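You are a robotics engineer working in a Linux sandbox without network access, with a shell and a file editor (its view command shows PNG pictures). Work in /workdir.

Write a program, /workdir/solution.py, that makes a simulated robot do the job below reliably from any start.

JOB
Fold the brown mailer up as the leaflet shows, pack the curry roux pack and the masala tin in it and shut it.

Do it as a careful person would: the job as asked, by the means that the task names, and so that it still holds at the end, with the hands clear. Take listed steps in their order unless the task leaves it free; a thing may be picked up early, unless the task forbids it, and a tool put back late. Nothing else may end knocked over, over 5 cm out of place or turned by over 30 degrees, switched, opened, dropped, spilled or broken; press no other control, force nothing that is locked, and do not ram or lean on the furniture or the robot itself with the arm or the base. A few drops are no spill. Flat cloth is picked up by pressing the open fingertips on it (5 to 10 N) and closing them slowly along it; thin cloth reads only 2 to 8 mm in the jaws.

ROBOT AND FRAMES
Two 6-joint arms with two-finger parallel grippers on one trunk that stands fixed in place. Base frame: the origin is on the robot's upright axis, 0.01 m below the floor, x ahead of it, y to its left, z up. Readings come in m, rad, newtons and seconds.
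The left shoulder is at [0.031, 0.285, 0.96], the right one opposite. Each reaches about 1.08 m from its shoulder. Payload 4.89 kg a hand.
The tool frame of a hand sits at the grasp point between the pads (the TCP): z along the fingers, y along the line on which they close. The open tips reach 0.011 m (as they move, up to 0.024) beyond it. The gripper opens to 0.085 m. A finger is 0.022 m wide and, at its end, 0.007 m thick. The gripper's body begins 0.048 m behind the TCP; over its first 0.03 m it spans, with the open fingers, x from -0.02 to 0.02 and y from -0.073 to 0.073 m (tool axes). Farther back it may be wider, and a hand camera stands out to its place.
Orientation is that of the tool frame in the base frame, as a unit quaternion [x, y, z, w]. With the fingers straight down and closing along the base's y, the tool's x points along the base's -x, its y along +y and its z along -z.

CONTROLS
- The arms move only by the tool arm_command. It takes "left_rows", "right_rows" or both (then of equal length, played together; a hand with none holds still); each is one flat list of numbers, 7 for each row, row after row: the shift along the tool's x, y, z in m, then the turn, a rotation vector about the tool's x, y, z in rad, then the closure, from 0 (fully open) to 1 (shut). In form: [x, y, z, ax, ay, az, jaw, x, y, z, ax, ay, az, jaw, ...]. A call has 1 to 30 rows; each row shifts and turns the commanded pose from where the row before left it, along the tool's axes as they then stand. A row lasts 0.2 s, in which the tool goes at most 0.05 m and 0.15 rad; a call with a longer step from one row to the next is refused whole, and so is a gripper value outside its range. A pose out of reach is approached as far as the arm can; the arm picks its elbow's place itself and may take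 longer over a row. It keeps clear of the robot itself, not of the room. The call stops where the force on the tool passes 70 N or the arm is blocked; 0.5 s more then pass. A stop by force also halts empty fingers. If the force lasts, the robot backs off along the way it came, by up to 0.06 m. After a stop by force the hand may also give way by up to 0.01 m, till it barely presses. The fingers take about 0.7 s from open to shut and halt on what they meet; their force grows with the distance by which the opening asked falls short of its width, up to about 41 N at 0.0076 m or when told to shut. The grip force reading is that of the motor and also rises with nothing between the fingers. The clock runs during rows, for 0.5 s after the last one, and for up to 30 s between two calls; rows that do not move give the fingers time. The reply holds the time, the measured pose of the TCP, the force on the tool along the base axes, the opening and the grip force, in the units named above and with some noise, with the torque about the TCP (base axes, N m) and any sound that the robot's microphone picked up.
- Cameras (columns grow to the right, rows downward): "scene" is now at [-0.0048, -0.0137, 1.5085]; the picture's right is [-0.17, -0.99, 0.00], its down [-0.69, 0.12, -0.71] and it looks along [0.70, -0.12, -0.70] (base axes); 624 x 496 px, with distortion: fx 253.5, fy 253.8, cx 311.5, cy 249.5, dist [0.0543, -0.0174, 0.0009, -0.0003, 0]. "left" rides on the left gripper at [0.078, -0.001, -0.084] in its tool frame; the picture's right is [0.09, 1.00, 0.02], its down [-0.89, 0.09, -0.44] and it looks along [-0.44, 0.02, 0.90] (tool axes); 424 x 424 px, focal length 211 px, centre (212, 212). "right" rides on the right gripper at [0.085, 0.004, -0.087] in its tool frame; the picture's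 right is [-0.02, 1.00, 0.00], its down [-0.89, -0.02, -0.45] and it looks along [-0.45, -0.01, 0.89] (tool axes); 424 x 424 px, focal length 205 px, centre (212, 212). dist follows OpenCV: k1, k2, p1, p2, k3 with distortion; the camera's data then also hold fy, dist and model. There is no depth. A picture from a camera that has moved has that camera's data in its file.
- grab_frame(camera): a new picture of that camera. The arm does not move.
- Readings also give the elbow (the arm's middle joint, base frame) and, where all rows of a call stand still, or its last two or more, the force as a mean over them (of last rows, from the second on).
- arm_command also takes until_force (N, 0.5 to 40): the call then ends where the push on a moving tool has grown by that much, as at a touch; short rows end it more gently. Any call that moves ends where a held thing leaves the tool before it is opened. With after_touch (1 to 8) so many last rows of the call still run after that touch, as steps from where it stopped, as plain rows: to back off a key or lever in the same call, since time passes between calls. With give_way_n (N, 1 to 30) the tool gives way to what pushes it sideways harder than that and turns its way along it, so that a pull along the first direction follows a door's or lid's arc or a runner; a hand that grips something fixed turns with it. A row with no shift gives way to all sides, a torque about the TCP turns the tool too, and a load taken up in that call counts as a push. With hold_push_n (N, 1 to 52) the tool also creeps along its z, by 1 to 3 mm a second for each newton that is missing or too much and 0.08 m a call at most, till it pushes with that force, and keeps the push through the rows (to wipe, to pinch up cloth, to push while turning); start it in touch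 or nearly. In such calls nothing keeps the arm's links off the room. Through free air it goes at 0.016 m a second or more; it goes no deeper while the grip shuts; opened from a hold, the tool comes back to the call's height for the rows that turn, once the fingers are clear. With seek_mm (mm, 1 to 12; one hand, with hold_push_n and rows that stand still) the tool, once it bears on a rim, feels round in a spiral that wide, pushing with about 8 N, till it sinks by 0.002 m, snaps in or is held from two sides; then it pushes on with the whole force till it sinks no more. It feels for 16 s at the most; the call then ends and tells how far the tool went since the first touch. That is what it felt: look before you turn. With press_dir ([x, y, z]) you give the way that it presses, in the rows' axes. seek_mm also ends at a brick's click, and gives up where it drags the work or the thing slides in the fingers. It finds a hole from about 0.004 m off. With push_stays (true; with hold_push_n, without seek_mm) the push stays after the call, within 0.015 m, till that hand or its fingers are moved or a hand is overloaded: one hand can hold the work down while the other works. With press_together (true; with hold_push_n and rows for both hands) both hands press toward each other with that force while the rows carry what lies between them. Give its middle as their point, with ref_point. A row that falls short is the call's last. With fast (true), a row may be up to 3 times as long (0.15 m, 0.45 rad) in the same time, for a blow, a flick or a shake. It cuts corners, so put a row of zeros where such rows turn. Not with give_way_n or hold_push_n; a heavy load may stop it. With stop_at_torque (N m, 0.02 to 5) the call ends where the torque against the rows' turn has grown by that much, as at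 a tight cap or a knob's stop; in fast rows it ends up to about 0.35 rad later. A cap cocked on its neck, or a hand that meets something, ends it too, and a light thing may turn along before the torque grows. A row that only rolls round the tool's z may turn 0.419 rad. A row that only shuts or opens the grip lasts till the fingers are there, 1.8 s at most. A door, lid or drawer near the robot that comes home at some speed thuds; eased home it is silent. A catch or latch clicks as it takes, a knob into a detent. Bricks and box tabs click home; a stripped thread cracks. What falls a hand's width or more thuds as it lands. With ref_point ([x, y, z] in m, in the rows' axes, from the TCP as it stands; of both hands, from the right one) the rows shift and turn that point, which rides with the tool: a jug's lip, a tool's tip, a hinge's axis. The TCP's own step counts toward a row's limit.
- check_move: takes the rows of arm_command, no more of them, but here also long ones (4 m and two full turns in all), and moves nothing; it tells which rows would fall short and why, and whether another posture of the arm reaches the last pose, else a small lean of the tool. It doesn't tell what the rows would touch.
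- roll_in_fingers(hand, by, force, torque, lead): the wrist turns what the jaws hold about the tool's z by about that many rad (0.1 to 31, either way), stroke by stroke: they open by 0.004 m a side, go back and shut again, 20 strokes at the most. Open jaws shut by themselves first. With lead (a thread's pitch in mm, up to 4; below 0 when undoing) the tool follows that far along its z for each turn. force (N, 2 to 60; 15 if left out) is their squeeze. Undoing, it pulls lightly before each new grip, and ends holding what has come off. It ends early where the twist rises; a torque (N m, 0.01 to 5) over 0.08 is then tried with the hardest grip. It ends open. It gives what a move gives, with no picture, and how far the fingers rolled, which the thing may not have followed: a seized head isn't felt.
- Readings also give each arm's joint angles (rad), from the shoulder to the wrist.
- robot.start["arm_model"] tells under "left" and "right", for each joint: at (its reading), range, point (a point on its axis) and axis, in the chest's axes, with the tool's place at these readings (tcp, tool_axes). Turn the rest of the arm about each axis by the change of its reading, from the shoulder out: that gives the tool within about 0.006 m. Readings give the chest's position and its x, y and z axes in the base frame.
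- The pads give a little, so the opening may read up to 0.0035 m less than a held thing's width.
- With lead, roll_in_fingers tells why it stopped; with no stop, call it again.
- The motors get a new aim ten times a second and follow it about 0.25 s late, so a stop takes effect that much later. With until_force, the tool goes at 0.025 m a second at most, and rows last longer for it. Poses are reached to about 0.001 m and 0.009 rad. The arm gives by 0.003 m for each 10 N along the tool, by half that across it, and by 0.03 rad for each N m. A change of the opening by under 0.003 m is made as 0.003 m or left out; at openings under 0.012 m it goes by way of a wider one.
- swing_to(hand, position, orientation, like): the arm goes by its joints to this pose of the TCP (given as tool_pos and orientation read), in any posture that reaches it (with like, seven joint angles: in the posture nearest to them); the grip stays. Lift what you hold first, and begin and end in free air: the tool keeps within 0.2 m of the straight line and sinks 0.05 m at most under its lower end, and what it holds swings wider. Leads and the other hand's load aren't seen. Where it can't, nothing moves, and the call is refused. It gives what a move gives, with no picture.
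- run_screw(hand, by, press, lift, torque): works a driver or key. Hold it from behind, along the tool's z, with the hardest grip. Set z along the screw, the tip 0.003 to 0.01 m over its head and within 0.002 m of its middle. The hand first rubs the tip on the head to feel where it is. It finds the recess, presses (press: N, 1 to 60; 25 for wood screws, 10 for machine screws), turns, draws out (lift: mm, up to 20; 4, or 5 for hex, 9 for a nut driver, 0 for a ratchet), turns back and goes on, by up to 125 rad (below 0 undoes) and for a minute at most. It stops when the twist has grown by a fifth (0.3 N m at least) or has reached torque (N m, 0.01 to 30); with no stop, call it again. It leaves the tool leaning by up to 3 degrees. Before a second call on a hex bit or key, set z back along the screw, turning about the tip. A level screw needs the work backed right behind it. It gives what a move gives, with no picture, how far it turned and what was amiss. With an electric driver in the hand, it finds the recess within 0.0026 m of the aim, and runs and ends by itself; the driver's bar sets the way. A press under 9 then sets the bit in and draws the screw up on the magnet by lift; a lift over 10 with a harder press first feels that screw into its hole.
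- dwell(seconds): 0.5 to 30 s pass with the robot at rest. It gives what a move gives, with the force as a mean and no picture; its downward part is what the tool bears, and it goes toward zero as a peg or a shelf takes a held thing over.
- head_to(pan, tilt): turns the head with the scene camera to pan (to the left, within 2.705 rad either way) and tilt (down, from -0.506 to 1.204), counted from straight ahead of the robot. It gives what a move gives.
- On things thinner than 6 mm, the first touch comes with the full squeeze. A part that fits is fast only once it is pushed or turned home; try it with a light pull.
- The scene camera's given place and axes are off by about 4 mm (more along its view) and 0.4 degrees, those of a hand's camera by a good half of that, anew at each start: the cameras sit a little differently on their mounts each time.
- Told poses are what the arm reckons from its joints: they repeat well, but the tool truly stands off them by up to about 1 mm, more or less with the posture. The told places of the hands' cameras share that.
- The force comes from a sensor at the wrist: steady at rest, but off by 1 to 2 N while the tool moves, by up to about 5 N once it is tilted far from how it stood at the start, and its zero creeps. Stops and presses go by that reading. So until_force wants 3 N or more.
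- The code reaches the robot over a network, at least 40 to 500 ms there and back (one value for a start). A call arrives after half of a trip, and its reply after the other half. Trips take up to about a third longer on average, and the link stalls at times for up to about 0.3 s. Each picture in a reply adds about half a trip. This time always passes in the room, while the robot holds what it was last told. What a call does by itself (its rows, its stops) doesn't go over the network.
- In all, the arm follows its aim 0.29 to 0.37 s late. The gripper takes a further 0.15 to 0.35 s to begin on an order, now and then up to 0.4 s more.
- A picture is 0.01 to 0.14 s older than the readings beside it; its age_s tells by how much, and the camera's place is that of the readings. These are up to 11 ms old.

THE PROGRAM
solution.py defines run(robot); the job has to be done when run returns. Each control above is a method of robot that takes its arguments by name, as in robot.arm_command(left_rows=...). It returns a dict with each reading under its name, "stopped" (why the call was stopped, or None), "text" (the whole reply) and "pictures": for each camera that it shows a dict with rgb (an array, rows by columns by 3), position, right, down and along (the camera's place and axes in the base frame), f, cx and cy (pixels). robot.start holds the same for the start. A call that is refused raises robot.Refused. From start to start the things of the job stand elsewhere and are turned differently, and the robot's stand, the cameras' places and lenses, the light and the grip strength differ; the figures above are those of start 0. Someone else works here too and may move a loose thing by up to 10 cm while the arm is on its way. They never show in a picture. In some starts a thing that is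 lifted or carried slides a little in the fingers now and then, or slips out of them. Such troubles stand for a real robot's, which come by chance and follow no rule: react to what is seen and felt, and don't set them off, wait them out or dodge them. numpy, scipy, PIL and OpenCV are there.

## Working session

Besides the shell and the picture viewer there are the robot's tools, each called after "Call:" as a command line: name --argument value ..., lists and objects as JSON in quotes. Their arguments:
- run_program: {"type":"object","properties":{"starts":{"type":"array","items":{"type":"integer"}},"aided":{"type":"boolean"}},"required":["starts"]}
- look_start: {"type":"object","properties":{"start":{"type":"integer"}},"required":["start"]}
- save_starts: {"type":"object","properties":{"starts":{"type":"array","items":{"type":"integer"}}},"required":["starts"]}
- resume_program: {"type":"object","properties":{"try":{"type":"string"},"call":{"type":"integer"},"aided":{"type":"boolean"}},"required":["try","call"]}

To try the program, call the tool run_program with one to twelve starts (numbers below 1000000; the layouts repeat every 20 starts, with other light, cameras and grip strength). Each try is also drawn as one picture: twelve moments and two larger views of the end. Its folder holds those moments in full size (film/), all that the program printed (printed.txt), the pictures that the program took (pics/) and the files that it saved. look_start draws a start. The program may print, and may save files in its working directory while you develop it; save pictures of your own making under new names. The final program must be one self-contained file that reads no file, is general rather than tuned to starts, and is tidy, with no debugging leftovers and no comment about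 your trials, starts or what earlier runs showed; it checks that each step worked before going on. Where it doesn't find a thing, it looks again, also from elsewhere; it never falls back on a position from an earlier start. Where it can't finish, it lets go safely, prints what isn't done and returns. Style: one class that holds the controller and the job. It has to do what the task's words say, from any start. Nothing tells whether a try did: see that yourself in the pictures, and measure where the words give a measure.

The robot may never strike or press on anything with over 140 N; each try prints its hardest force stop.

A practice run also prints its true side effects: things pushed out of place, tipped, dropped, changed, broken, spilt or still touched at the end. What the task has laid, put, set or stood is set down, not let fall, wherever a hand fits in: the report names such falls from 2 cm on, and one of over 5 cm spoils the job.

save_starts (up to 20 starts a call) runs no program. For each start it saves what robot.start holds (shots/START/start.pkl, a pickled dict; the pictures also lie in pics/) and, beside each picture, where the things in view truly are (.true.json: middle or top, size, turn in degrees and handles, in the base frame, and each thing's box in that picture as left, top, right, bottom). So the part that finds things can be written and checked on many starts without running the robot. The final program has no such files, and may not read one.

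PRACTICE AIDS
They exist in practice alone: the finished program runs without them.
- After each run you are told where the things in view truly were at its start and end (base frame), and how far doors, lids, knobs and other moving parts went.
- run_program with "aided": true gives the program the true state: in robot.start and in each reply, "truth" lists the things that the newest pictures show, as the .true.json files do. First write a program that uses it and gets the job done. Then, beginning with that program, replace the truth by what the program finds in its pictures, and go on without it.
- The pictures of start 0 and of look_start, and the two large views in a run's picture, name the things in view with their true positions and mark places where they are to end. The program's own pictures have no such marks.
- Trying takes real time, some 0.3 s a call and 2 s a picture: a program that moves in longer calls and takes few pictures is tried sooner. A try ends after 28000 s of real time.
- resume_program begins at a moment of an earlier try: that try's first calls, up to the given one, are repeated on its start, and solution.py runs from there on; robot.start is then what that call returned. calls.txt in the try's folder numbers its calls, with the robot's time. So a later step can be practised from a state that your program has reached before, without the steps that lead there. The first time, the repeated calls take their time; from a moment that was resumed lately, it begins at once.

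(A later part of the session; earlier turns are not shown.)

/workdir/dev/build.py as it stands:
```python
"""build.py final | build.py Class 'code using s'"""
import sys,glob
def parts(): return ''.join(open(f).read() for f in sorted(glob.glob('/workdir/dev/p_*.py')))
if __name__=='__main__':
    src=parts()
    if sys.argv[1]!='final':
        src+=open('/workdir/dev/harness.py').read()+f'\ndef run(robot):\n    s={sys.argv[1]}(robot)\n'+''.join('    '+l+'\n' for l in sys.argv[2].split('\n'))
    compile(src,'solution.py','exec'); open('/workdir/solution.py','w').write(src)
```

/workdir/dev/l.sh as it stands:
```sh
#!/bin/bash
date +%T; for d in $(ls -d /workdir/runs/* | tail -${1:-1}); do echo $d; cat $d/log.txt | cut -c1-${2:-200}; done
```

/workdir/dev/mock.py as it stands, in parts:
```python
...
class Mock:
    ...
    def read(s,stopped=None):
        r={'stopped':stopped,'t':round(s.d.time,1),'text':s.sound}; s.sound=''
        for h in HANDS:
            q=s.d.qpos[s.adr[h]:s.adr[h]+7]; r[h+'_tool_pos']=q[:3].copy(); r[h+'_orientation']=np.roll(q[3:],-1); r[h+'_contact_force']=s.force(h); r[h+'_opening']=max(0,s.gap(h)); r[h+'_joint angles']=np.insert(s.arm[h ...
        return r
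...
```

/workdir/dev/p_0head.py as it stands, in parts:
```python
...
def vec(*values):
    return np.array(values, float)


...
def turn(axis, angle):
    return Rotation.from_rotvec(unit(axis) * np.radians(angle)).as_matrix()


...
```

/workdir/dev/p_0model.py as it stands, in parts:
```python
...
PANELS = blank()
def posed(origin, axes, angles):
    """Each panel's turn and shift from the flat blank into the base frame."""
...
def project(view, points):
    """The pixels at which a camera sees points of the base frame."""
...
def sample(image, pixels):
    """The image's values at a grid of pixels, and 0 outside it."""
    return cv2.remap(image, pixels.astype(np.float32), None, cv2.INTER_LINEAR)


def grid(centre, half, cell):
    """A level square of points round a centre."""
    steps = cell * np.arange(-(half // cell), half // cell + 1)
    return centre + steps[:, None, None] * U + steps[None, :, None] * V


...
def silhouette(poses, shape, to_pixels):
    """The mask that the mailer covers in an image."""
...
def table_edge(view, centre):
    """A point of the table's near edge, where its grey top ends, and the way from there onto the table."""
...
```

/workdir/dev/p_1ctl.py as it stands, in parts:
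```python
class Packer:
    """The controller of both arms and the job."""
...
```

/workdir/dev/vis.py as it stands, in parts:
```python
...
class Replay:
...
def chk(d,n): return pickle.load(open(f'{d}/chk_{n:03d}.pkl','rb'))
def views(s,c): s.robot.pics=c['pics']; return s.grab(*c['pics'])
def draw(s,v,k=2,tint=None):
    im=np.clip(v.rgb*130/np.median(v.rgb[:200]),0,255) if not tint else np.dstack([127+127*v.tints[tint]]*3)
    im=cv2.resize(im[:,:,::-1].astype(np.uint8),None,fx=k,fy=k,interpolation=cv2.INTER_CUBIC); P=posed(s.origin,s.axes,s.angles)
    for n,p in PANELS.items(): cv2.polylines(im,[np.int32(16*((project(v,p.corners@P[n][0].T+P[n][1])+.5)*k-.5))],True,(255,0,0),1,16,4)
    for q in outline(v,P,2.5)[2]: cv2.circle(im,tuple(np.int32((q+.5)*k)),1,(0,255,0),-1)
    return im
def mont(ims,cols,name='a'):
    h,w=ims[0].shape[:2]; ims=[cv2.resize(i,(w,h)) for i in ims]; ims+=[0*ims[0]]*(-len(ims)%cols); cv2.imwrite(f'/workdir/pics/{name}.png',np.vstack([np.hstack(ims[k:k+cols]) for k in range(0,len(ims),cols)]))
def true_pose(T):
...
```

```bash
cd /workdir && sh dev/l.sh 2 150 | sed 's/^ *//' | grep -v "^== making\|TEXT \['heard"
```

```text
16:01:03
/workdir/runs/031_start14
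== finding the mailer 0.0 maxF 0
[27.0] 1 loc 255 d [-3. -3.] 0 err [ 1.7 -2.2 -0. ] -0.2
[49.3] 2 loc 585 d [0. 0.] 0 err [ 0.3 -0.1 -0. ] -0.1
[49.3] 3 curry sl 2 [-1. -2.] 117 57 at [969.  60. 745.] 0
[57.9] 4 curry l 1 [ 0. -1.] 117 58 at [969.  60. 745.] 0
[73.1] 5 curry sl 2 [-0. -0.] 115 57 at [971. 206. 745.] 0
[77.8] 6 curry l 1 [-1. -1.] 116 58 at [971. 206. 745.] 0
[91.3] 7 curry sl 2 [1. 0.] 116 57 at [971. 306. 745.] 0
[97.0] 8 curry l 1 [-0. -1.] 117 58 at [971. 306. 745.] 0
[97.0] 9 masal sr 1 [-4.  4.] 60 53 at [ 831. -569.  744.] 0
[104.1] 10 masal r 1 [ 1. -0.] 58 58 at [ 831. -569.  744.] 0
== the front wall 104.1 maxF 1
[108.9] 11 gain 107
[128.0] 12 loc 361 d [-17.   6.] -5 err [ 0.5 -0.2 -0. ] -0.1
[135.9] 13 gain 136
[155.0] 14 loc 366 d [-13.   4.] -5 err [ 0.8 -0.4 -0. ] 0.0
[163.0] 15 gain 115
[194.3] 16 loc 344 d [ 5. 10.] -3 err [ 0.2 -0.5 -0. ] 0.0
[232.5] 17 loc 323 d [-26.  13.] -6 err [-0.2 -0.3 -0. ] 0.0
[265.2] 18 loc 309 d [-10.  16.] -6 err [-0.5 -0.4 -0. ] -0.0
[292.7] 19 loc 302 d [-2. -3.] -2 err [-0.3 -0.1 -0. ] -0.0
[300.8] 20 gain 119
[317.4] 21 loc 562 d [-0.  3.] 0 err [-0.2 -0.3 -0. ] -0.1
[372.2] 22 loc 530 d [-1.  2.] -1 err [-0.3 -0.2 -0. ] -0.1 F=90/90 lfe=-22/-22 rfe=-22/-22
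== the back wall 372.2 maxF 17
[380.4] 23 gain 695
[386.9] 24 loc 586 d [-0.  0.] 0 err [-0.3 -0.1 -0. ] -0.0
t 400.6 TEXT ['right hand out of reach, approached as far as the arm can: row 19 (row 19: joint 3 at its end (1 is at the sho']
t 402.7 TEXT ['right hand out of reach, approached as far as the arm can: row 2 (row 2: joint 3 at its end (1 is at the shoul']
[412.3] 25 loc 233 d [38. 26.] 77 err [ 0.3 -0.4 -0. ] -0.1
t 419.3 TEXT ['right hand out of reach, approached as far as the arm can: row 17 (row 17: joint 3 at its end (1 is at the sho']
t 420.5 TEXT ['right hand out of reach, approached as far as the arm can: row 1 (row 1: joint 3 at its end (1 is at the shoul']
t 422.5 TEXT ['right hand out of reach, approached as far as the arm can: row 2 (row 2: joint 3 at its end (1 is at the shoul']
t 424.1 TEXT ['right hand out of reach, approached as far as the arm can: row 3 (row 3: joint 3 at its end (1 is at the shoul']
t 427.3 TEXT ['right hand out of reach, approached as far as the arm can: row 2 (row 2: joint 3 at its end (1 is at the shoul']
t 429.5 TEXT ['right hand out of reach, approached as far as the arm can: row 2 (row 2: joint 3 at its end (1 is at the shoul']
[439.1] 26 loc 248 d [37. 26.] 74 err [ 0.6 -0.4 -0. ] -0.0
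t 446.0 TEXT ['right hand out of reach, approached as far as the arm can: row 17 (row 17: joint 3 at its end (1 is at the sho']
t 447.2 TEXT ['right hand out of reach, approached as far as the arm can: row 1 (row 1: joint 3 at its end (1 is at the shoul']
t 449.2 TEXT ['right hand out of reach, approached as far as the arm can: row 2 (row 2: joint 3 at its end (1 is at the shoul']
t 450.8 TEXT ['right hand out of reach, approached as far as the arm can: row 3 (row 3: joint 3 at its end (1 is at the shoul']
t 454.6 TEXT ['right hand out of reach, approached as far as the arm can: row 2 (row 2: joint 3 at its end (1 is at the shoul']
t 456.8 TEXT ['right hand out of reach, approached as far as the arm can: row 3 (row 3: joint 3 at its end (1 is at the shoul']
[466.0] 27 loc 400 d [36. 25.] 72 err [ 0.5 -0.8 -0. ] -0.0
t 473.0 TEXT ['right hand out of reach, approached as far as the arm can: row 17 (row 17: joint 3 at its end (1 is at the sho']
t 474.2 TEXT ['right hand out of reach, approached as far as the arm can: row 1 (row 1: joint 3 at its end (1 is at the shoul']
t 476.2 TEXT ['right hand out of reach, approached as far as the arm can: row 2 (row 2: joint 3 at its end (1 is at the shoul']
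t 477.9 TEXT ['right hand out of reach, approached as far as the arm can: row 3 (row 3: joint 3 at its end (1 is at the shoul']
t 481.5 TEXT ['right hand out of reach, approached as far as the arm can: row 2 (row 2: joint 3 at its end (1 is at the shoul']
t 483.7 TEXT ['right hand out of reach, approached as far as the arm can: row 3 (row 3: joint 3 at its end (1 is at the shoul']
[493.0] 28 loc 274 d [35. 26.] 71 err [ 0.6 -0.6 -0. ] -0.1
t 500.0 TEXT ['right hand out of reach, approached as far as the arm can: row 17 (row 17: joint 3 at its end (1 is at the sho']
t 501.2 TEXT ['right hand out of reach, approached as far as the arm can: row 1 (row 1: joint 3 at its end (1 is at the shoul']
t 503.4 TEXT ['right hand out of reach, approached as far as the arm can: row 2 (row 2: joint 3 at its end (1 is at the shoul']
t 505.2 TEXT ['right hand out of reach, approached as far as the arm can: row 3 (row 3: joint 3 at its end (1 is at the shoul']
t 509.0 TEXT ['right hand out of reach, approached as far as the arm can: row 2 (row 2: joint 3 at its end (1 is at the shoul']
t 511.4 TEXT ['right hand out of reach, approached as far as the arm can: row 3 (row 3: joint 3 at its end (1 is at the shoul']
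[521.0] 29 loc 311 d [33. 25.] 68 err [ 0.6 -0.1 -0. ] -0.1
t 528.1 TEXT ['right hand out of reach, approached as far as the arm can: row 17 (row 17: joint 3 at its end (1 is at the sho']
t 529.3 TEXT ['right hand out of reach, approached as far as the arm can: row 1 (row 1: joint 3 at its end (1 is at the shoul']
t 531.3 TEXT ['right hand out of reach, approached as far as the arm can: row 2 (row 2: joint 3 at its end (1 is at the shoul']
t 532.9 TEXT ['right hand out of reach, approached as far as the arm can: row 3 (row 3: joint 3 at its end (1 is at the shoul']
t 537.3 TEXT ['right hand out of reach, approached as far as the arm can: row 2 (row 2: joint 3 at its end (1 is at the shoul']
t 539.9 TEXT ['right hand out of reach, approached as far as the arm can: row 3 (row 3: joint 3 at its end (1 is at the shoul']
[551.6] 30 loc 266 d [33. 24.] 66 err [ 0.8 -0.5 -0. ] -0.2
t 558.5 TEXT ['right hand out of reach, approached as far as the arm can: row 16 (row 16: joint 3 at its end (1 is at the sho']
t 559.8 TEXT ['right hand out of reach, approached as far as the arm can: row 1 (row 1: joint 3 at its end (1 is at the shoul']
t 561.8 TEXT ['right hand out of reach, approached as far as the arm can: row 2 (row 2: joint 3 at its end (1 is at the shoul']
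t 563.4 TEXT ['right hand out of reach, approached as far as the arm can: row 3 (row 3: joint 3 at its end (1 is at the shoul']
t 567.1 TEXT ['right hand out of reach, approached as far as the arm can: row 2 (row 2: joint 3 at its end (1 is at the shoul']
t 569.5 TEXT ['right hand out of reach, approached as far as the arm can: row 3 (row 3: joint 3 at its end (1 is at the shoul']
[580.4] 31 loc 261 d [31. 24.] 63 err [ 0.7 -0.3 -0. ] -0.0
t 588.1 TEXT ['right hand out of reach, approached as far as the arm can: row 16 (row 16: joint 3 at its end (1 is at the sho']
t 589.5 TEXT ['right hand out of reach, approached as far as the arm can: row 1 (row 1: joint 3 at its end (1 is at the shoul']
t 591.5 TEXT ['right hand out of reach, approached as far as the arm can: row 2 (row 2: joint 3 at its end (1 is at the shoul']
t 593.2 TEXT ['right hand out of reach, approached as far as the arm can: row 3 (row 3: joint 3 at its end (1 is at the shoul']
t 597.0 TEXT ['right hand out of reach, approached as far as the arm can: row 2 (row 2: joint 3 at its end (1 is at the shoul']
t 599.3 TEXT ['right hand out of reach, approached as far as the arm can: row 3 (row 3: joint 3 at its end (1 is at the shoul']
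[610.6] 32 loc 303 d [29. 24.] 60 err [ 0.6 -0.2 -0. ] -0.1
t 617.6 TEXT ['right hand out of reach, approached as far as the arm can: row 17 (row 17: joint 3 at its end (1 is at the sho']
t 618.8 TEXT ['right hand out of reach, approached as far as the arm can: row 1 (row 1: joint 3 at its end (1 is at the shoul']
t 620.8 TEXT ['right hand out of reach, approached as far as the arm can: row 2 (row 2: joint 3 at its end (1 is at the shoul']
t 622.4 TEXT ['right hand out of reach, approached as far as the arm can: row 3 (row 3: joint 3 at its end (1 is at the shoul']
t 626.4 TEXT ['right hand out of reach, approached as far as the arm can: row 3 (row 3: joint 3 at its end (1 is at the shoul']
t 628.8 TEXT ['right hand out of reach, approached as far as the arm can: row 3 (row 3: joint 3 at its end (1 is at the shoul']
[638.1] 33 loc 241 d [27. 21.] 55 err [ 0.7 -0.2 -0. ] 0.0
t 645.2 TEXT ['right hand out of reach, approached as far as the arm can: row 17 (row 17: joint 3 at its end (1 is at the sho']
t 646.4 TEXT ['right hand out of reach, approached as far as the arm can: row 1 (row 1: joint 3 at its end (1 is at the shoul']
t 648.4 TEXT ['right hand out of reach, approached as far as the arm can: row 2 (row 2: joint 3 at its end (1 is at the shoul']
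t 650.0 TEXT ['right hand out of reach, approached as far as the arm can: row 3 (row 3: joint 3 at its end (1 is at the shoul']
t 654.0 TEXT ['right hand out of reach, approached as far as the arm can: row 3 (row 3: joint 3 at its end (1 is at the shoul']
t 656.3 TEXT ['right hand out of reach, approached as far as the arm can: row 3 (row 3: joint 3 at its end (1 is at the shoul']
[661.3] 34 loc 88 d [23. 18.] 48 err [ 0.6  0.1 -0. ] 0.0
t 667.7 TEXT ['right hand out of reach, approached as far as the arm can: row 16 (row 16: joint 3 at its end (1 is at the sho']
t 668.9 TEXT ['right hand out of reach, approached as far as the arm can: row 1 (row 1: joint 3 at its end (1 is at the shoul']
t 671.0 TEXT ['right hand out of reach, approached as far as the arm can: row 2 (row 2: joint 3 at its end (1 is at the shoul']
t 672.6 TEXT ['right hand out of reach, approached as far as the arm can: row 3 (row 3: joint 3 at its end (1 is at the shoul']
[685.7] 35 loc 599 d [-1.  1.] 0 err [ 0.2  0.3 -0. ] -0.1
[757.9] 36 loc 550 d [ 0. -1.] 0 err [ 0.2  0.3 -0. ] -0.1 B=88/89 lbe=-17/-17 rbe=-16/-17
== the first two ears 757.9 maxF 25
[834.8] 37 loc 334 d [-1. -1.] 0 err [ 0.1 -0.1 -0. ] 0.2 B=85/72 rfe=107/99 rbe=-23/76 rw=0/8
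== the other two ears 834.8 maxF 6
[910.7] 38 loc 601 d [ 1. -1.] 0 err [ 0.2 -0.1 -0. ] 0.2 lfe=101/100 lbe=79/77
== the first side 910.7 maxF 7
t 1001.5 TEXT ['right hand out of reach, approached as far as the arm can: row 1 (row 1: joint 3 at its end (1 is at the shoul']
t 1002.9 TEXT ['right hand out of reach, approached as far as the arm can: row 2 (row 2: joint 3 at its end (1 is at the shoul']
[1010.8] 39 loc 300 d [-4. -2.] 0 err [ 0.4  0.2 -0. ] 0.0 B=91/89 lfe=101/90 lbe=67/90 LO=90/90 LT=87/94 LI=90/86
== the second side 1010.8 maxF 15
t 1103.6 TEXT ['left hand out of reach, approached as far as the arm can: row 3 (row 3: joint 3 at its end (1 is at the should']
t 1104.8 TEXT ['left hand out of reach, approached as far as the arm can: row 1 (row 1: joint 3 at its end (1 is at the should']
t 1106.1 TEXT ['left hand out of reach, approached as far as the arm can: row 2 (row 2: joint 3 at its end (1 is at the should']
[1114.1] 40 loc 305 d [-0.  1.] 1 err [ 0.4  0.  -0. ] 0.0 rbe=80/90 RO=90/90 RT=89/94 RI=90/86 rw=6/86
== packing the curry roux pack 1114.1 maxF 19
[1114.1] 41 curry lrs 3 [-8. -4.] 118 58 at [337. -53.   9.] 0
[1141.1] 42 loc 524 d [-0.  0.] 0 err [-0.5  0.1 -0. ] 0.1 rfe=102/90
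[1141.1] 43 curry sl 1 [-4. -2.] 120 58 at [971. 306. 745.] 0
[1150.6] 44 curry l 1 [-0. -1.] 117 58 at [971. 306. 745.] 0
[1164.7] 45 curry sl 2 [-0. -0.] 116 57 at [914. 314. 745.] 0
[1170.3] 46 curry l 1 [-1. -1.] 117 58 at [914. 314. 745.] 0
[1176.5] 47 curry l 1 [-1. -1.] 116 56 at [914. 314. 745.] 0
[1217.4] 48 loc 455 d [-1. -3.] 0 err [-0.8 -0.1 -0. ] -0.3
[1217.4] 49 curry lrs 0 at [ 1. -6. 12.] 0
TROUBLE 1217.4 Trouble('the curry roux pack is not to be seen in the box')
[1225.1] 50 loc 537 d [0. 0.] 0 err [-0.4 -0.1 -0. ] -0.3
== packing the curry roux pack 1225.1 maxF 2
[1225.1] 51 curry lrs 1 [-20.  22.] 102 43 at [ 1. -6. 12.] 0
== packing the masala tin 1225.1 maxF 0
[1225.1] 52 masal lrs 1 [-5. 46.] 52 52 at [569.  66.   8.] 0
[1225.1] 53 masal sr 0 at [ 831. -569.  744.] 0
[1235.7] 54 masal r 0 at [ 831. -569.  744.] 0
[1240.5] 55 masal r 0 at [ 831. -569.  744.] 0
[1246.8] 56 masal r 0 at [ 831. -569.  744.] 0
[1252.7] 57 masal r 1 [0. 0.] 57 57 at [ 831. -569.  744.] 0
[1258.6] 58 masal r 1 [ 1. -0.] 56 56 at [ 831. -569.  744.] 0
[1294.8] 59 loc 555 d [-0.  0.] 0 err [-0.5 -0.3 -0. ] 0.0
[1294.8] 60 masal lrs 2 [0. 2.] 54 52 at [ 1.  1. 29.] 0
== the lid's first wing 1294.8 maxF 2
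[1341.3] 61 loc 370 d [-1.  3.] 0 err [-0.4  0.1 -0. ] 0.0 rw=100/100
== the lid's second wing 1341.3 maxF 5
[1387.4] 62 loc 530 d [-0.  2.] 0 err [-0.6  0.2 -0. ] -0.1 lw=104/100
== shutting the lid 1387.4 maxF 7
TROUBLE 1412.4 Trouble('a move was stopped: stopped in row 16 (right hand): the arm was blocked; the commanded pose is now the measured one')
t 1416.3 TEXT ['the right forearm leant on something, up to 6 N']
[1427.5] 63 loc 278 d [1. 2.] 0 err [-1. -0. -0.] -0.2 tuck=3/53
== shutting the lid 1427.5 maxF 6
TROUBLE 1452.3 Trouble('a move was stopped: stopped in row 16 (right hand): the arm was blocked; the commanded pose is now the measured one')
t 1456.6 TEXT ['the right forearm leant on something, up to 41 N', 'hardest press of base, trunk or arm so far: 41 N']
t 1458.4 TEXT ['hardest press of base, trunk or arm so far: 41 N']
t 1466.6 TEXT ['hardest press of base, trunk or arm so far: 41 N']
t 1467.8 TEXT ['hardest press of base, trunk or arm so far: 41 N']
[1467.8] 64 loc 420 d [0. 1.] 0 err [-0.8  0.  -0. ] 0.0 tuck=63/64
== shutting the lid 1467.8 maxF 6
t 1475.0 TEXT ['hardest press of base, trunk or arm so far: 41 N']
t 1476.3 TEXT ['hardest press of base, trunk or arm so far: 41 N']
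t 1479.1 TEXT ['hardest press of base, trunk or arm so far: 41 N']
t 1481.8 TEXT ['hardest press of base, trunk or arm so far: 41 N']
t 1487.1 TEXT ['hardest press of base, trunk or arm so far: 41 N']
t 1488.2 TEXT ['hardest press of base, trunk or arm so far: 41 N']
t 1491.0 TEXT ['hardest press of base, trunk or arm so far: 41 N']
TROUBLE 1495.4 Trouble('a move was stopped: stopped in row 16 (right hand): the arm was blocked; the commanded pose is now the measured one')
t 1499.5 TEXT ['the right forearm leant on something, up to 31 N', 'hardest press of base, trunk or arm so far: 41 N']
/workdir/runs/031_start2
== finding the mailer 0.0 maxF 0
[22.8] 1 loc 484 d [-0. -0.] 0 err [1.7 0.5 1.3] 0.0
[41.9] 2 loc 594 d [-0. -0.] 0 err [ 0.1 -0.7  1.3] -0.1
[41.9] 3 curry sl 1 [-2. -3.] 116 60 at [999. 502. 755.] 0
[50.0] 4 curry l 1 [0. 0.] 117 54 at [999. 502. 755.] 0
[50.0] 5 masal sr 1 [-19.   2.] 55 32 at [ 990. -172.  755.] 0
[56.5] 6 masal r 1 [-1.  0.] 56 54 at [ 990. -172.  755.] 0
== the front wall 56.5 maxF 1
[78.2] 7 loc 301 d [-6.  6.] 1 err [ 0.2 -0.8  1.3] -0.0
[110.1] 8 loc 236 d [ -6. -11.] -5 err [-0.5 -0.8  1.3] -0.2
[164.3] 9 loc 461 d [-1.  1.] -1 err [-0.2 -0.6  1.3] -0.2 F=29/88 lfe=-22/-17 rfe=-23/-17
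== the back wall 164.3 maxF 16
[193.1] 10 loc 553 d [-1.  1.] 0 err [-0.   0.6  1.3] -0.1
[262.6] 11 loc 389 d [ 0. -1.] 0 err [-0.1  0.8  1.3] -0.2 B=89/89 lbe=-18/-18 rbe=-17/-18
== the first two ears 262.6 maxF 25
[336.9] 12 loc 281 d [-2.  0.] 0 err [-0.   0.7  1.3] -0.3 B=83/74 rfe=110/100 rbe=-27/87
== the other two ears 336.9 maxF 7
[410.0] 13 loc 415 d [1. 1.] 0 err [0.3 0.8 1.3] -0.0 lfe=102/102 lbe=-6/92
== the first side 410.0 maxF 7
[507.2] 14 loc 285 d [-2. -0.] 0 err [0.5 0.8 1.3] -0.4 B=77/90 lfe=100/90 LO=67/90 LT=90/93 LI=90/86
== the second side 507.2 maxF 18
[607.8] 15 loc 485 d [ 2. -0.] -1 err [0.7 1.3 1.3] -0.3 RO=91/90 RT=93/93 RI=94/86
== packing the curry roux pack 607.8 maxF 19
[607.8] 16 curry lrs 1 [-7. -5.] 114 59 at [ 551. -124.    8.] 0
[635.5] 17 loc 320 d [-1. -1.] -1 err [-1.4 -0.8  1.3] -0.9 rfe=95/90
[635.5] 18 curry sl 1 [-3. -3.] 114 60 at [999. 502. 755.] 0
[643.5] 19 curry l 1 [1. 1.] 116 54 at [999. 502. 755.] 0
[656.2] 20 curry sl 2 [1. 2.] 117 54 at [912. 495. 755.] 0
[660.3] 21 curry l 1 [1. 2.] 118 54 at [912. 495. 755.] 0
[664.6] 22 curry l 0 at [912. 495. 755.] 0
[664.6] 23 curry sl 1 [2. 2.] 113 76 at [912. 495. 755.] 0
[671.0] 24 curry l 1 [1. 2.] 118 54 at [912. 495. 755.] 0
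[718.4] 25 loc 170 d [-14. -29.] 9 err [-1.5 -6.1  1.3] -1.2 MENDED
[718.4] 26 curry lrs 1 [-3. 12.] 115 64 at [ 0.  0. 11.] 0
== packing the masala tin 718.4 maxF 3
[718.4] 27 masal lrs 3 [-23.  -0.] 53 51 at [238. 291.   8.] 0
[725.4] 28 gain 816
[730.6] 29 loc 273 d [-1. -6.] -1 err [-1.1 -6.   1.3] -1.0 MENDED
[748.1] 30 loc 290 d [-1. -1.] -1 err [-1.1 -1.1  1.3] -0.9
[748.1] 31 masal sr 2 [-4. -1.] 56 55 at [ 990. -172.  755.] 0
[755.3] 32 masal r 1 [-2.  0.] 56 54 at [ 990. -172.  755.] 0
[769.3] 33 masal sr 2 [-1. -0.] 52 52 at [ 886. -200.  755.] 0
[773.6] 34 masal r 1 [-0. -0.] 56 54 at [ 886. -200.  755.] 0
[777.1] 35 masal r 1 [-0. -1.] 54 51 at [ 886. -200.  755.] 0
[813.1] 36 loc 185 d [ 0. -0.] 0 err [-1.  -1.3  1.3] -0.7
[813.1] 37 masal lrs 2 [-1.  0.] 49 48 at [ 1.  1. 29.] 0
== the lid's first wing 813.1 maxF 2
[860.0] 38 loc 426 d [-1.  1.] 0 err [-1.2 -0.8  1.3] -0.1 rw=102/101
== the lid's second wing 860.0 maxF 7
[904.4] 39 loc 540 d [-1.  1.] 0 err [-1.2 -0.8  1.3] -0.5 lw=105/100
== shutting the lid 904.4 maxF 3
[1019.2] 40 loc 478 d [1. 2.] 4 err [-0.8 -0.6  1.3] -0.3 lid=78/92 tuck=93/88
```

```bash
cd /workdir && cat >> dev/vis.py <<'EOF'
KEY={'front wall':'front','back wall':'back','lid':'lid','tuck flap':'tuck'}
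for n_,g_ in(('left',-1),('right',1)): KEY.update({f'{n_} {a}':(b,g_) for a,b in(('front ear',)*2,('back ear',)*2,('outer wall','outer'),('wall top','rim'),('inner wall','inner'),('lid wing','wing'))})
def load(d,n,true=True):
    d=glob.glob(f'/workdir/runs/{d}')[0]; c=chk(d,n); s=Packer(Replay(c['state']))
    for k in('origin','axes','angles','mounts','greys','edge','spot'): setattr(s,k,c[k])
    T=c['truth']
    if true and 'brown mailer' in T:
        o,y=true_pose(T); s.origin=vec(*o[:2],s.origin[2]); s.axes=turn(W,y); s.angles={**s.angles,**{KEY[k]:T[k]['now'] for k in KEY if k in T and abs(T[k]['now'])>.5}}
    s.views=views(s,c); return s,c
def crop(s,v,tint=None,size=300,lines=True):
    k=3 if v.camera=='scene' else 2; im=draw(s,v,k,tint) if lines else cv2.resize(np.clip(v.rgb*130/np.median(v.rgb[:200]),0,255)[:,:,::-1].astype(np.uint8),None,fx=k,fy=k,interpolation=cv2.INTER_CUBIC); P=posed(s.origin,s.axes,s.angles)
    q=np.vstack([project(v,p.corners@P[n][0].T+P[n][1]) for n,p in PANELS.items()])*k; m=(q.min(0)+q.max(0))/2; r=int(np.ptp(q,axis=0).max()*1.15)
    return cv2.resize(cv2.getRectSubPix(im,(r,r),tuple(map(float,m))),(size,size),interpolation=cv2.INTER_AREA)
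EOF
cat > /tmp/v1.py <<'EOF'
exec(open('/workdir/dev/vis.py').read())
ims=[]
for n in map(int,sys.argv[2:]):
    s,c=load(sys.argv[1],n)
    for v in s.views: ims+=[crop(s,v,None,260,False),crop(s,v,'card',260)]
mont(ims,6)
EOF
python3 /tmp/v1.py 031_start2 9 12 14 25 40
```

```text
(no output)
```

View /workdir/pics/a.png

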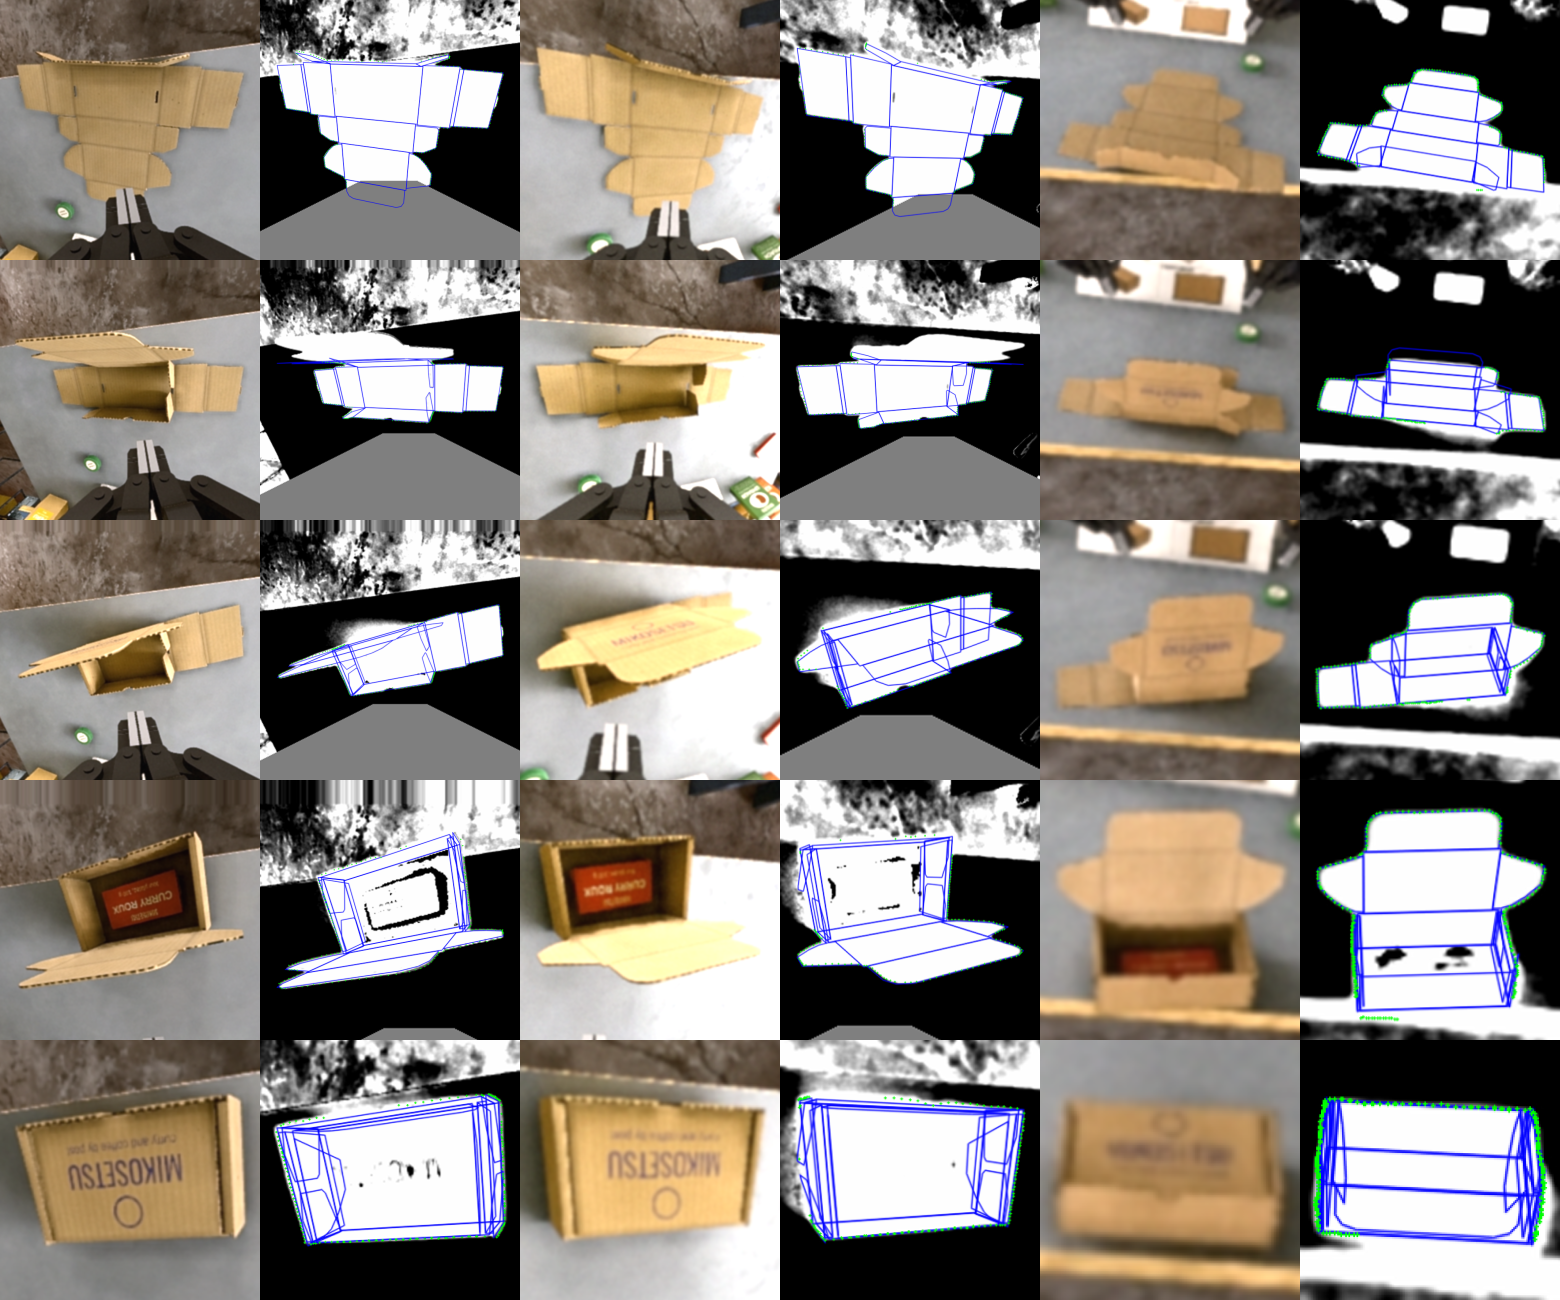

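```bash
cd /workdir && cat > /tmp/c1.py <<'EOF'
exec(open('/workdir/dev/vis.py').read())
cal=pickle.load(open('/tmp/cal.pkl','rb'))
def stats(s,vs):
    for v in vs:
        P=posed(s.origin,s.axes,s.angles); m=silhouette(P,v.rgb.shape[:2],lambda p:project(v,p)); lg=np.log(v.rgb); F=np.dstack([lg[...,0]-lg[...,1],lg[...,1]-lg[...,2],lg[...,1]])
        card=np.median(F[(cv2.erode(m,np.ones((5,5)))>0)&(v.tints['card']!=0)],0)
        fl=sample(F,project(v,grid(s.edge[0]-110*U,80,2)*(1,2,1))).reshape(-1,3); fl=fl[fl[:,2]>0]
        print(v.camera[0],np.round(100*card[:2]).astype(int),np.round(100*(np.percentile(fl,85,axis=0)-card*W)).astype(int),end=' | ')
    print()
for d in sorted(glob.glob('runs/029_*')):
    c=chk(d,1); s=Packer(Replay(c['state'])); s.origin,s.axes,s.mounts=cal[d]
    sc=[v for v in views(s,c) if v.camera=='scene']; s.edge=table_edge(sc[0],s.origin); s.greys={}; stats(s,[v for v in views(s,chk(d,4)) if v.camera!='scene']+sc)
for d in('031_start2','031_start14'):
    s,c=load(d,2); stats(s,s.views)
EOF
python3 /tmp/c1.py
```

```text
Traceback (most recent call last):
  File "/tmp/c1.py", line 12, in <module>
    sc=[v for v in views(s,c) if v.camera=='scene']; s.edge=table_edge(sc[0],s.origin); s.greys={}; stats(s,[v for v in views(s,chk(d,4)) if v.camera!='scene']+sc)
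                                                                                                    ~~~~~^^^^^^^^^^^^^^^^^^^^^^^^^^^^^^^^^^^^^^^^^^^^^^^^^^^^^^^^^^
  File "/tmp/c1.py", line 8, in stats
    print(v.camera[0],np.round(100*card[:2]).astype(int),np.round(100*(np.percentile(fl,85,axis=0)-card*W)).astype(int),end=' | ')
                                                                       ~~~~~~~~~~~~~^^^^^^^^^^^^^^
IndexError: index -1 is out of bounds for axis 0 with size 0
```

```bash
cd /workdir && sed -i 's/fl=fl\[fl\[:,2\]>0\]/fl=np.r_[fl[fl[:,2]>0],[[0,0,0]]]/' /tmp/c1.py && python3 /tmp/c1.py 2>&1 | tail -12
```

```text
l [25 37] [13 15 -9] | r [25 35] [11 14 -8] | s [24 47] [ 19  31 -40] | 
l [20 37] [20 39 -1] | r [20 48] [12 36 -8] | s [21 47] [ 13  51 -47] | 
l [20 48] [21 49  0] | r [21 42] [22 42  3] | s [24 51] [24 50 -1] | 
l [19 29] [ 11  13 -33] | r [19 38] [  9  12 -10] | s [19 30] [8 8 3] | 
Traceback (most recent call last):
  File "/tmp/c1.py", line 14, in <module>
    s,c=load(d,2); stats(s,s.views)
                   ~~~~~^^^^^^^^^^^
  File "/tmp/c1.py", line 7, in stats
    fl=sample(F,project(v,grid(s.edge[0]-110*U,80,2)*(1,2,1))).reshape(-1,3); fl=np.r_[fl[fl[:,2]>0],[[0,0,0]]]
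                               ~~~~~~^^^
TypeError: 'NoneType' object is not subscriptable
```

```bash
cd /workdir && sed -i 's/load(d,2)/load(d,22 if "14" in d else 9)/' /tmp/c1.py && python3 /tmp/c1.py 2>&1 | sed -n '1,4p;9,10p'
cat > /tmp/v2.py <<'EOF'
exec(open('/workdir/dev/vis.py').read())
ims=[]
for d,n in(('031_start2',9),('031_start2',12),('031_start2',25),('031_start14',48)):
    s,c=load(d,n)
    for v in s.views:
        lg=np.log(v.rgb); v.tints['y']=np.clip((lg[...,1]-lg[...,2]-.25)/.25,-1,1)
        g=np.hypot(*np.gradient(lg,axis=(0,1))).max(2); v.tints['e']=np.clip(g/.05,0,2)-1
        P=posed(s.origin,s.axes,s.angles); q=np.vstack([project(v,p.corners@P[n][0].T+P[n][1]) for n,p in PANELS.items()]); m=(q.min(0)+q.max(0))/2; r=int(np.ptp(q,axis=0).max()*1.15)
        for t in 'ye': ims.append(cv2.resize(cv2.getRectSubPix(np.uint8(127+127*v.tints[t]),(r,r),tuple(map(float,m))),(240,240)))
mont(ims,6)
EOF
python3 /tmp/v2.py
```

```text
l [20 28] [   0    0 -481] | r [19 29] [  19   67 -159] | s [22 37] [  6  16 -30] | 
l [24 30] [ 16  13 -37] | r [23 29] [ 21   9 -30] | s [21 28] [ 10   7 -10] | 
l [20 33] [ 13  17 -42] | r [21 34] [   2    1 -453] | s [22 36] [ 12  13 -49] | 
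l [21 39] [20 37 -3] | r [19 40] [19 40  5] | s [18 38] [ 14  17 -28] | 
l [19 39] [ 21  27 -52] | r [19 40] [ 21  23 -49] | s [23 39] [ 15  13 -29] | 
l [23 33] [ 12  18 -13] | r [20 30] [  5  12 -15] | s [22 38] [ 7 16 77] | 
```

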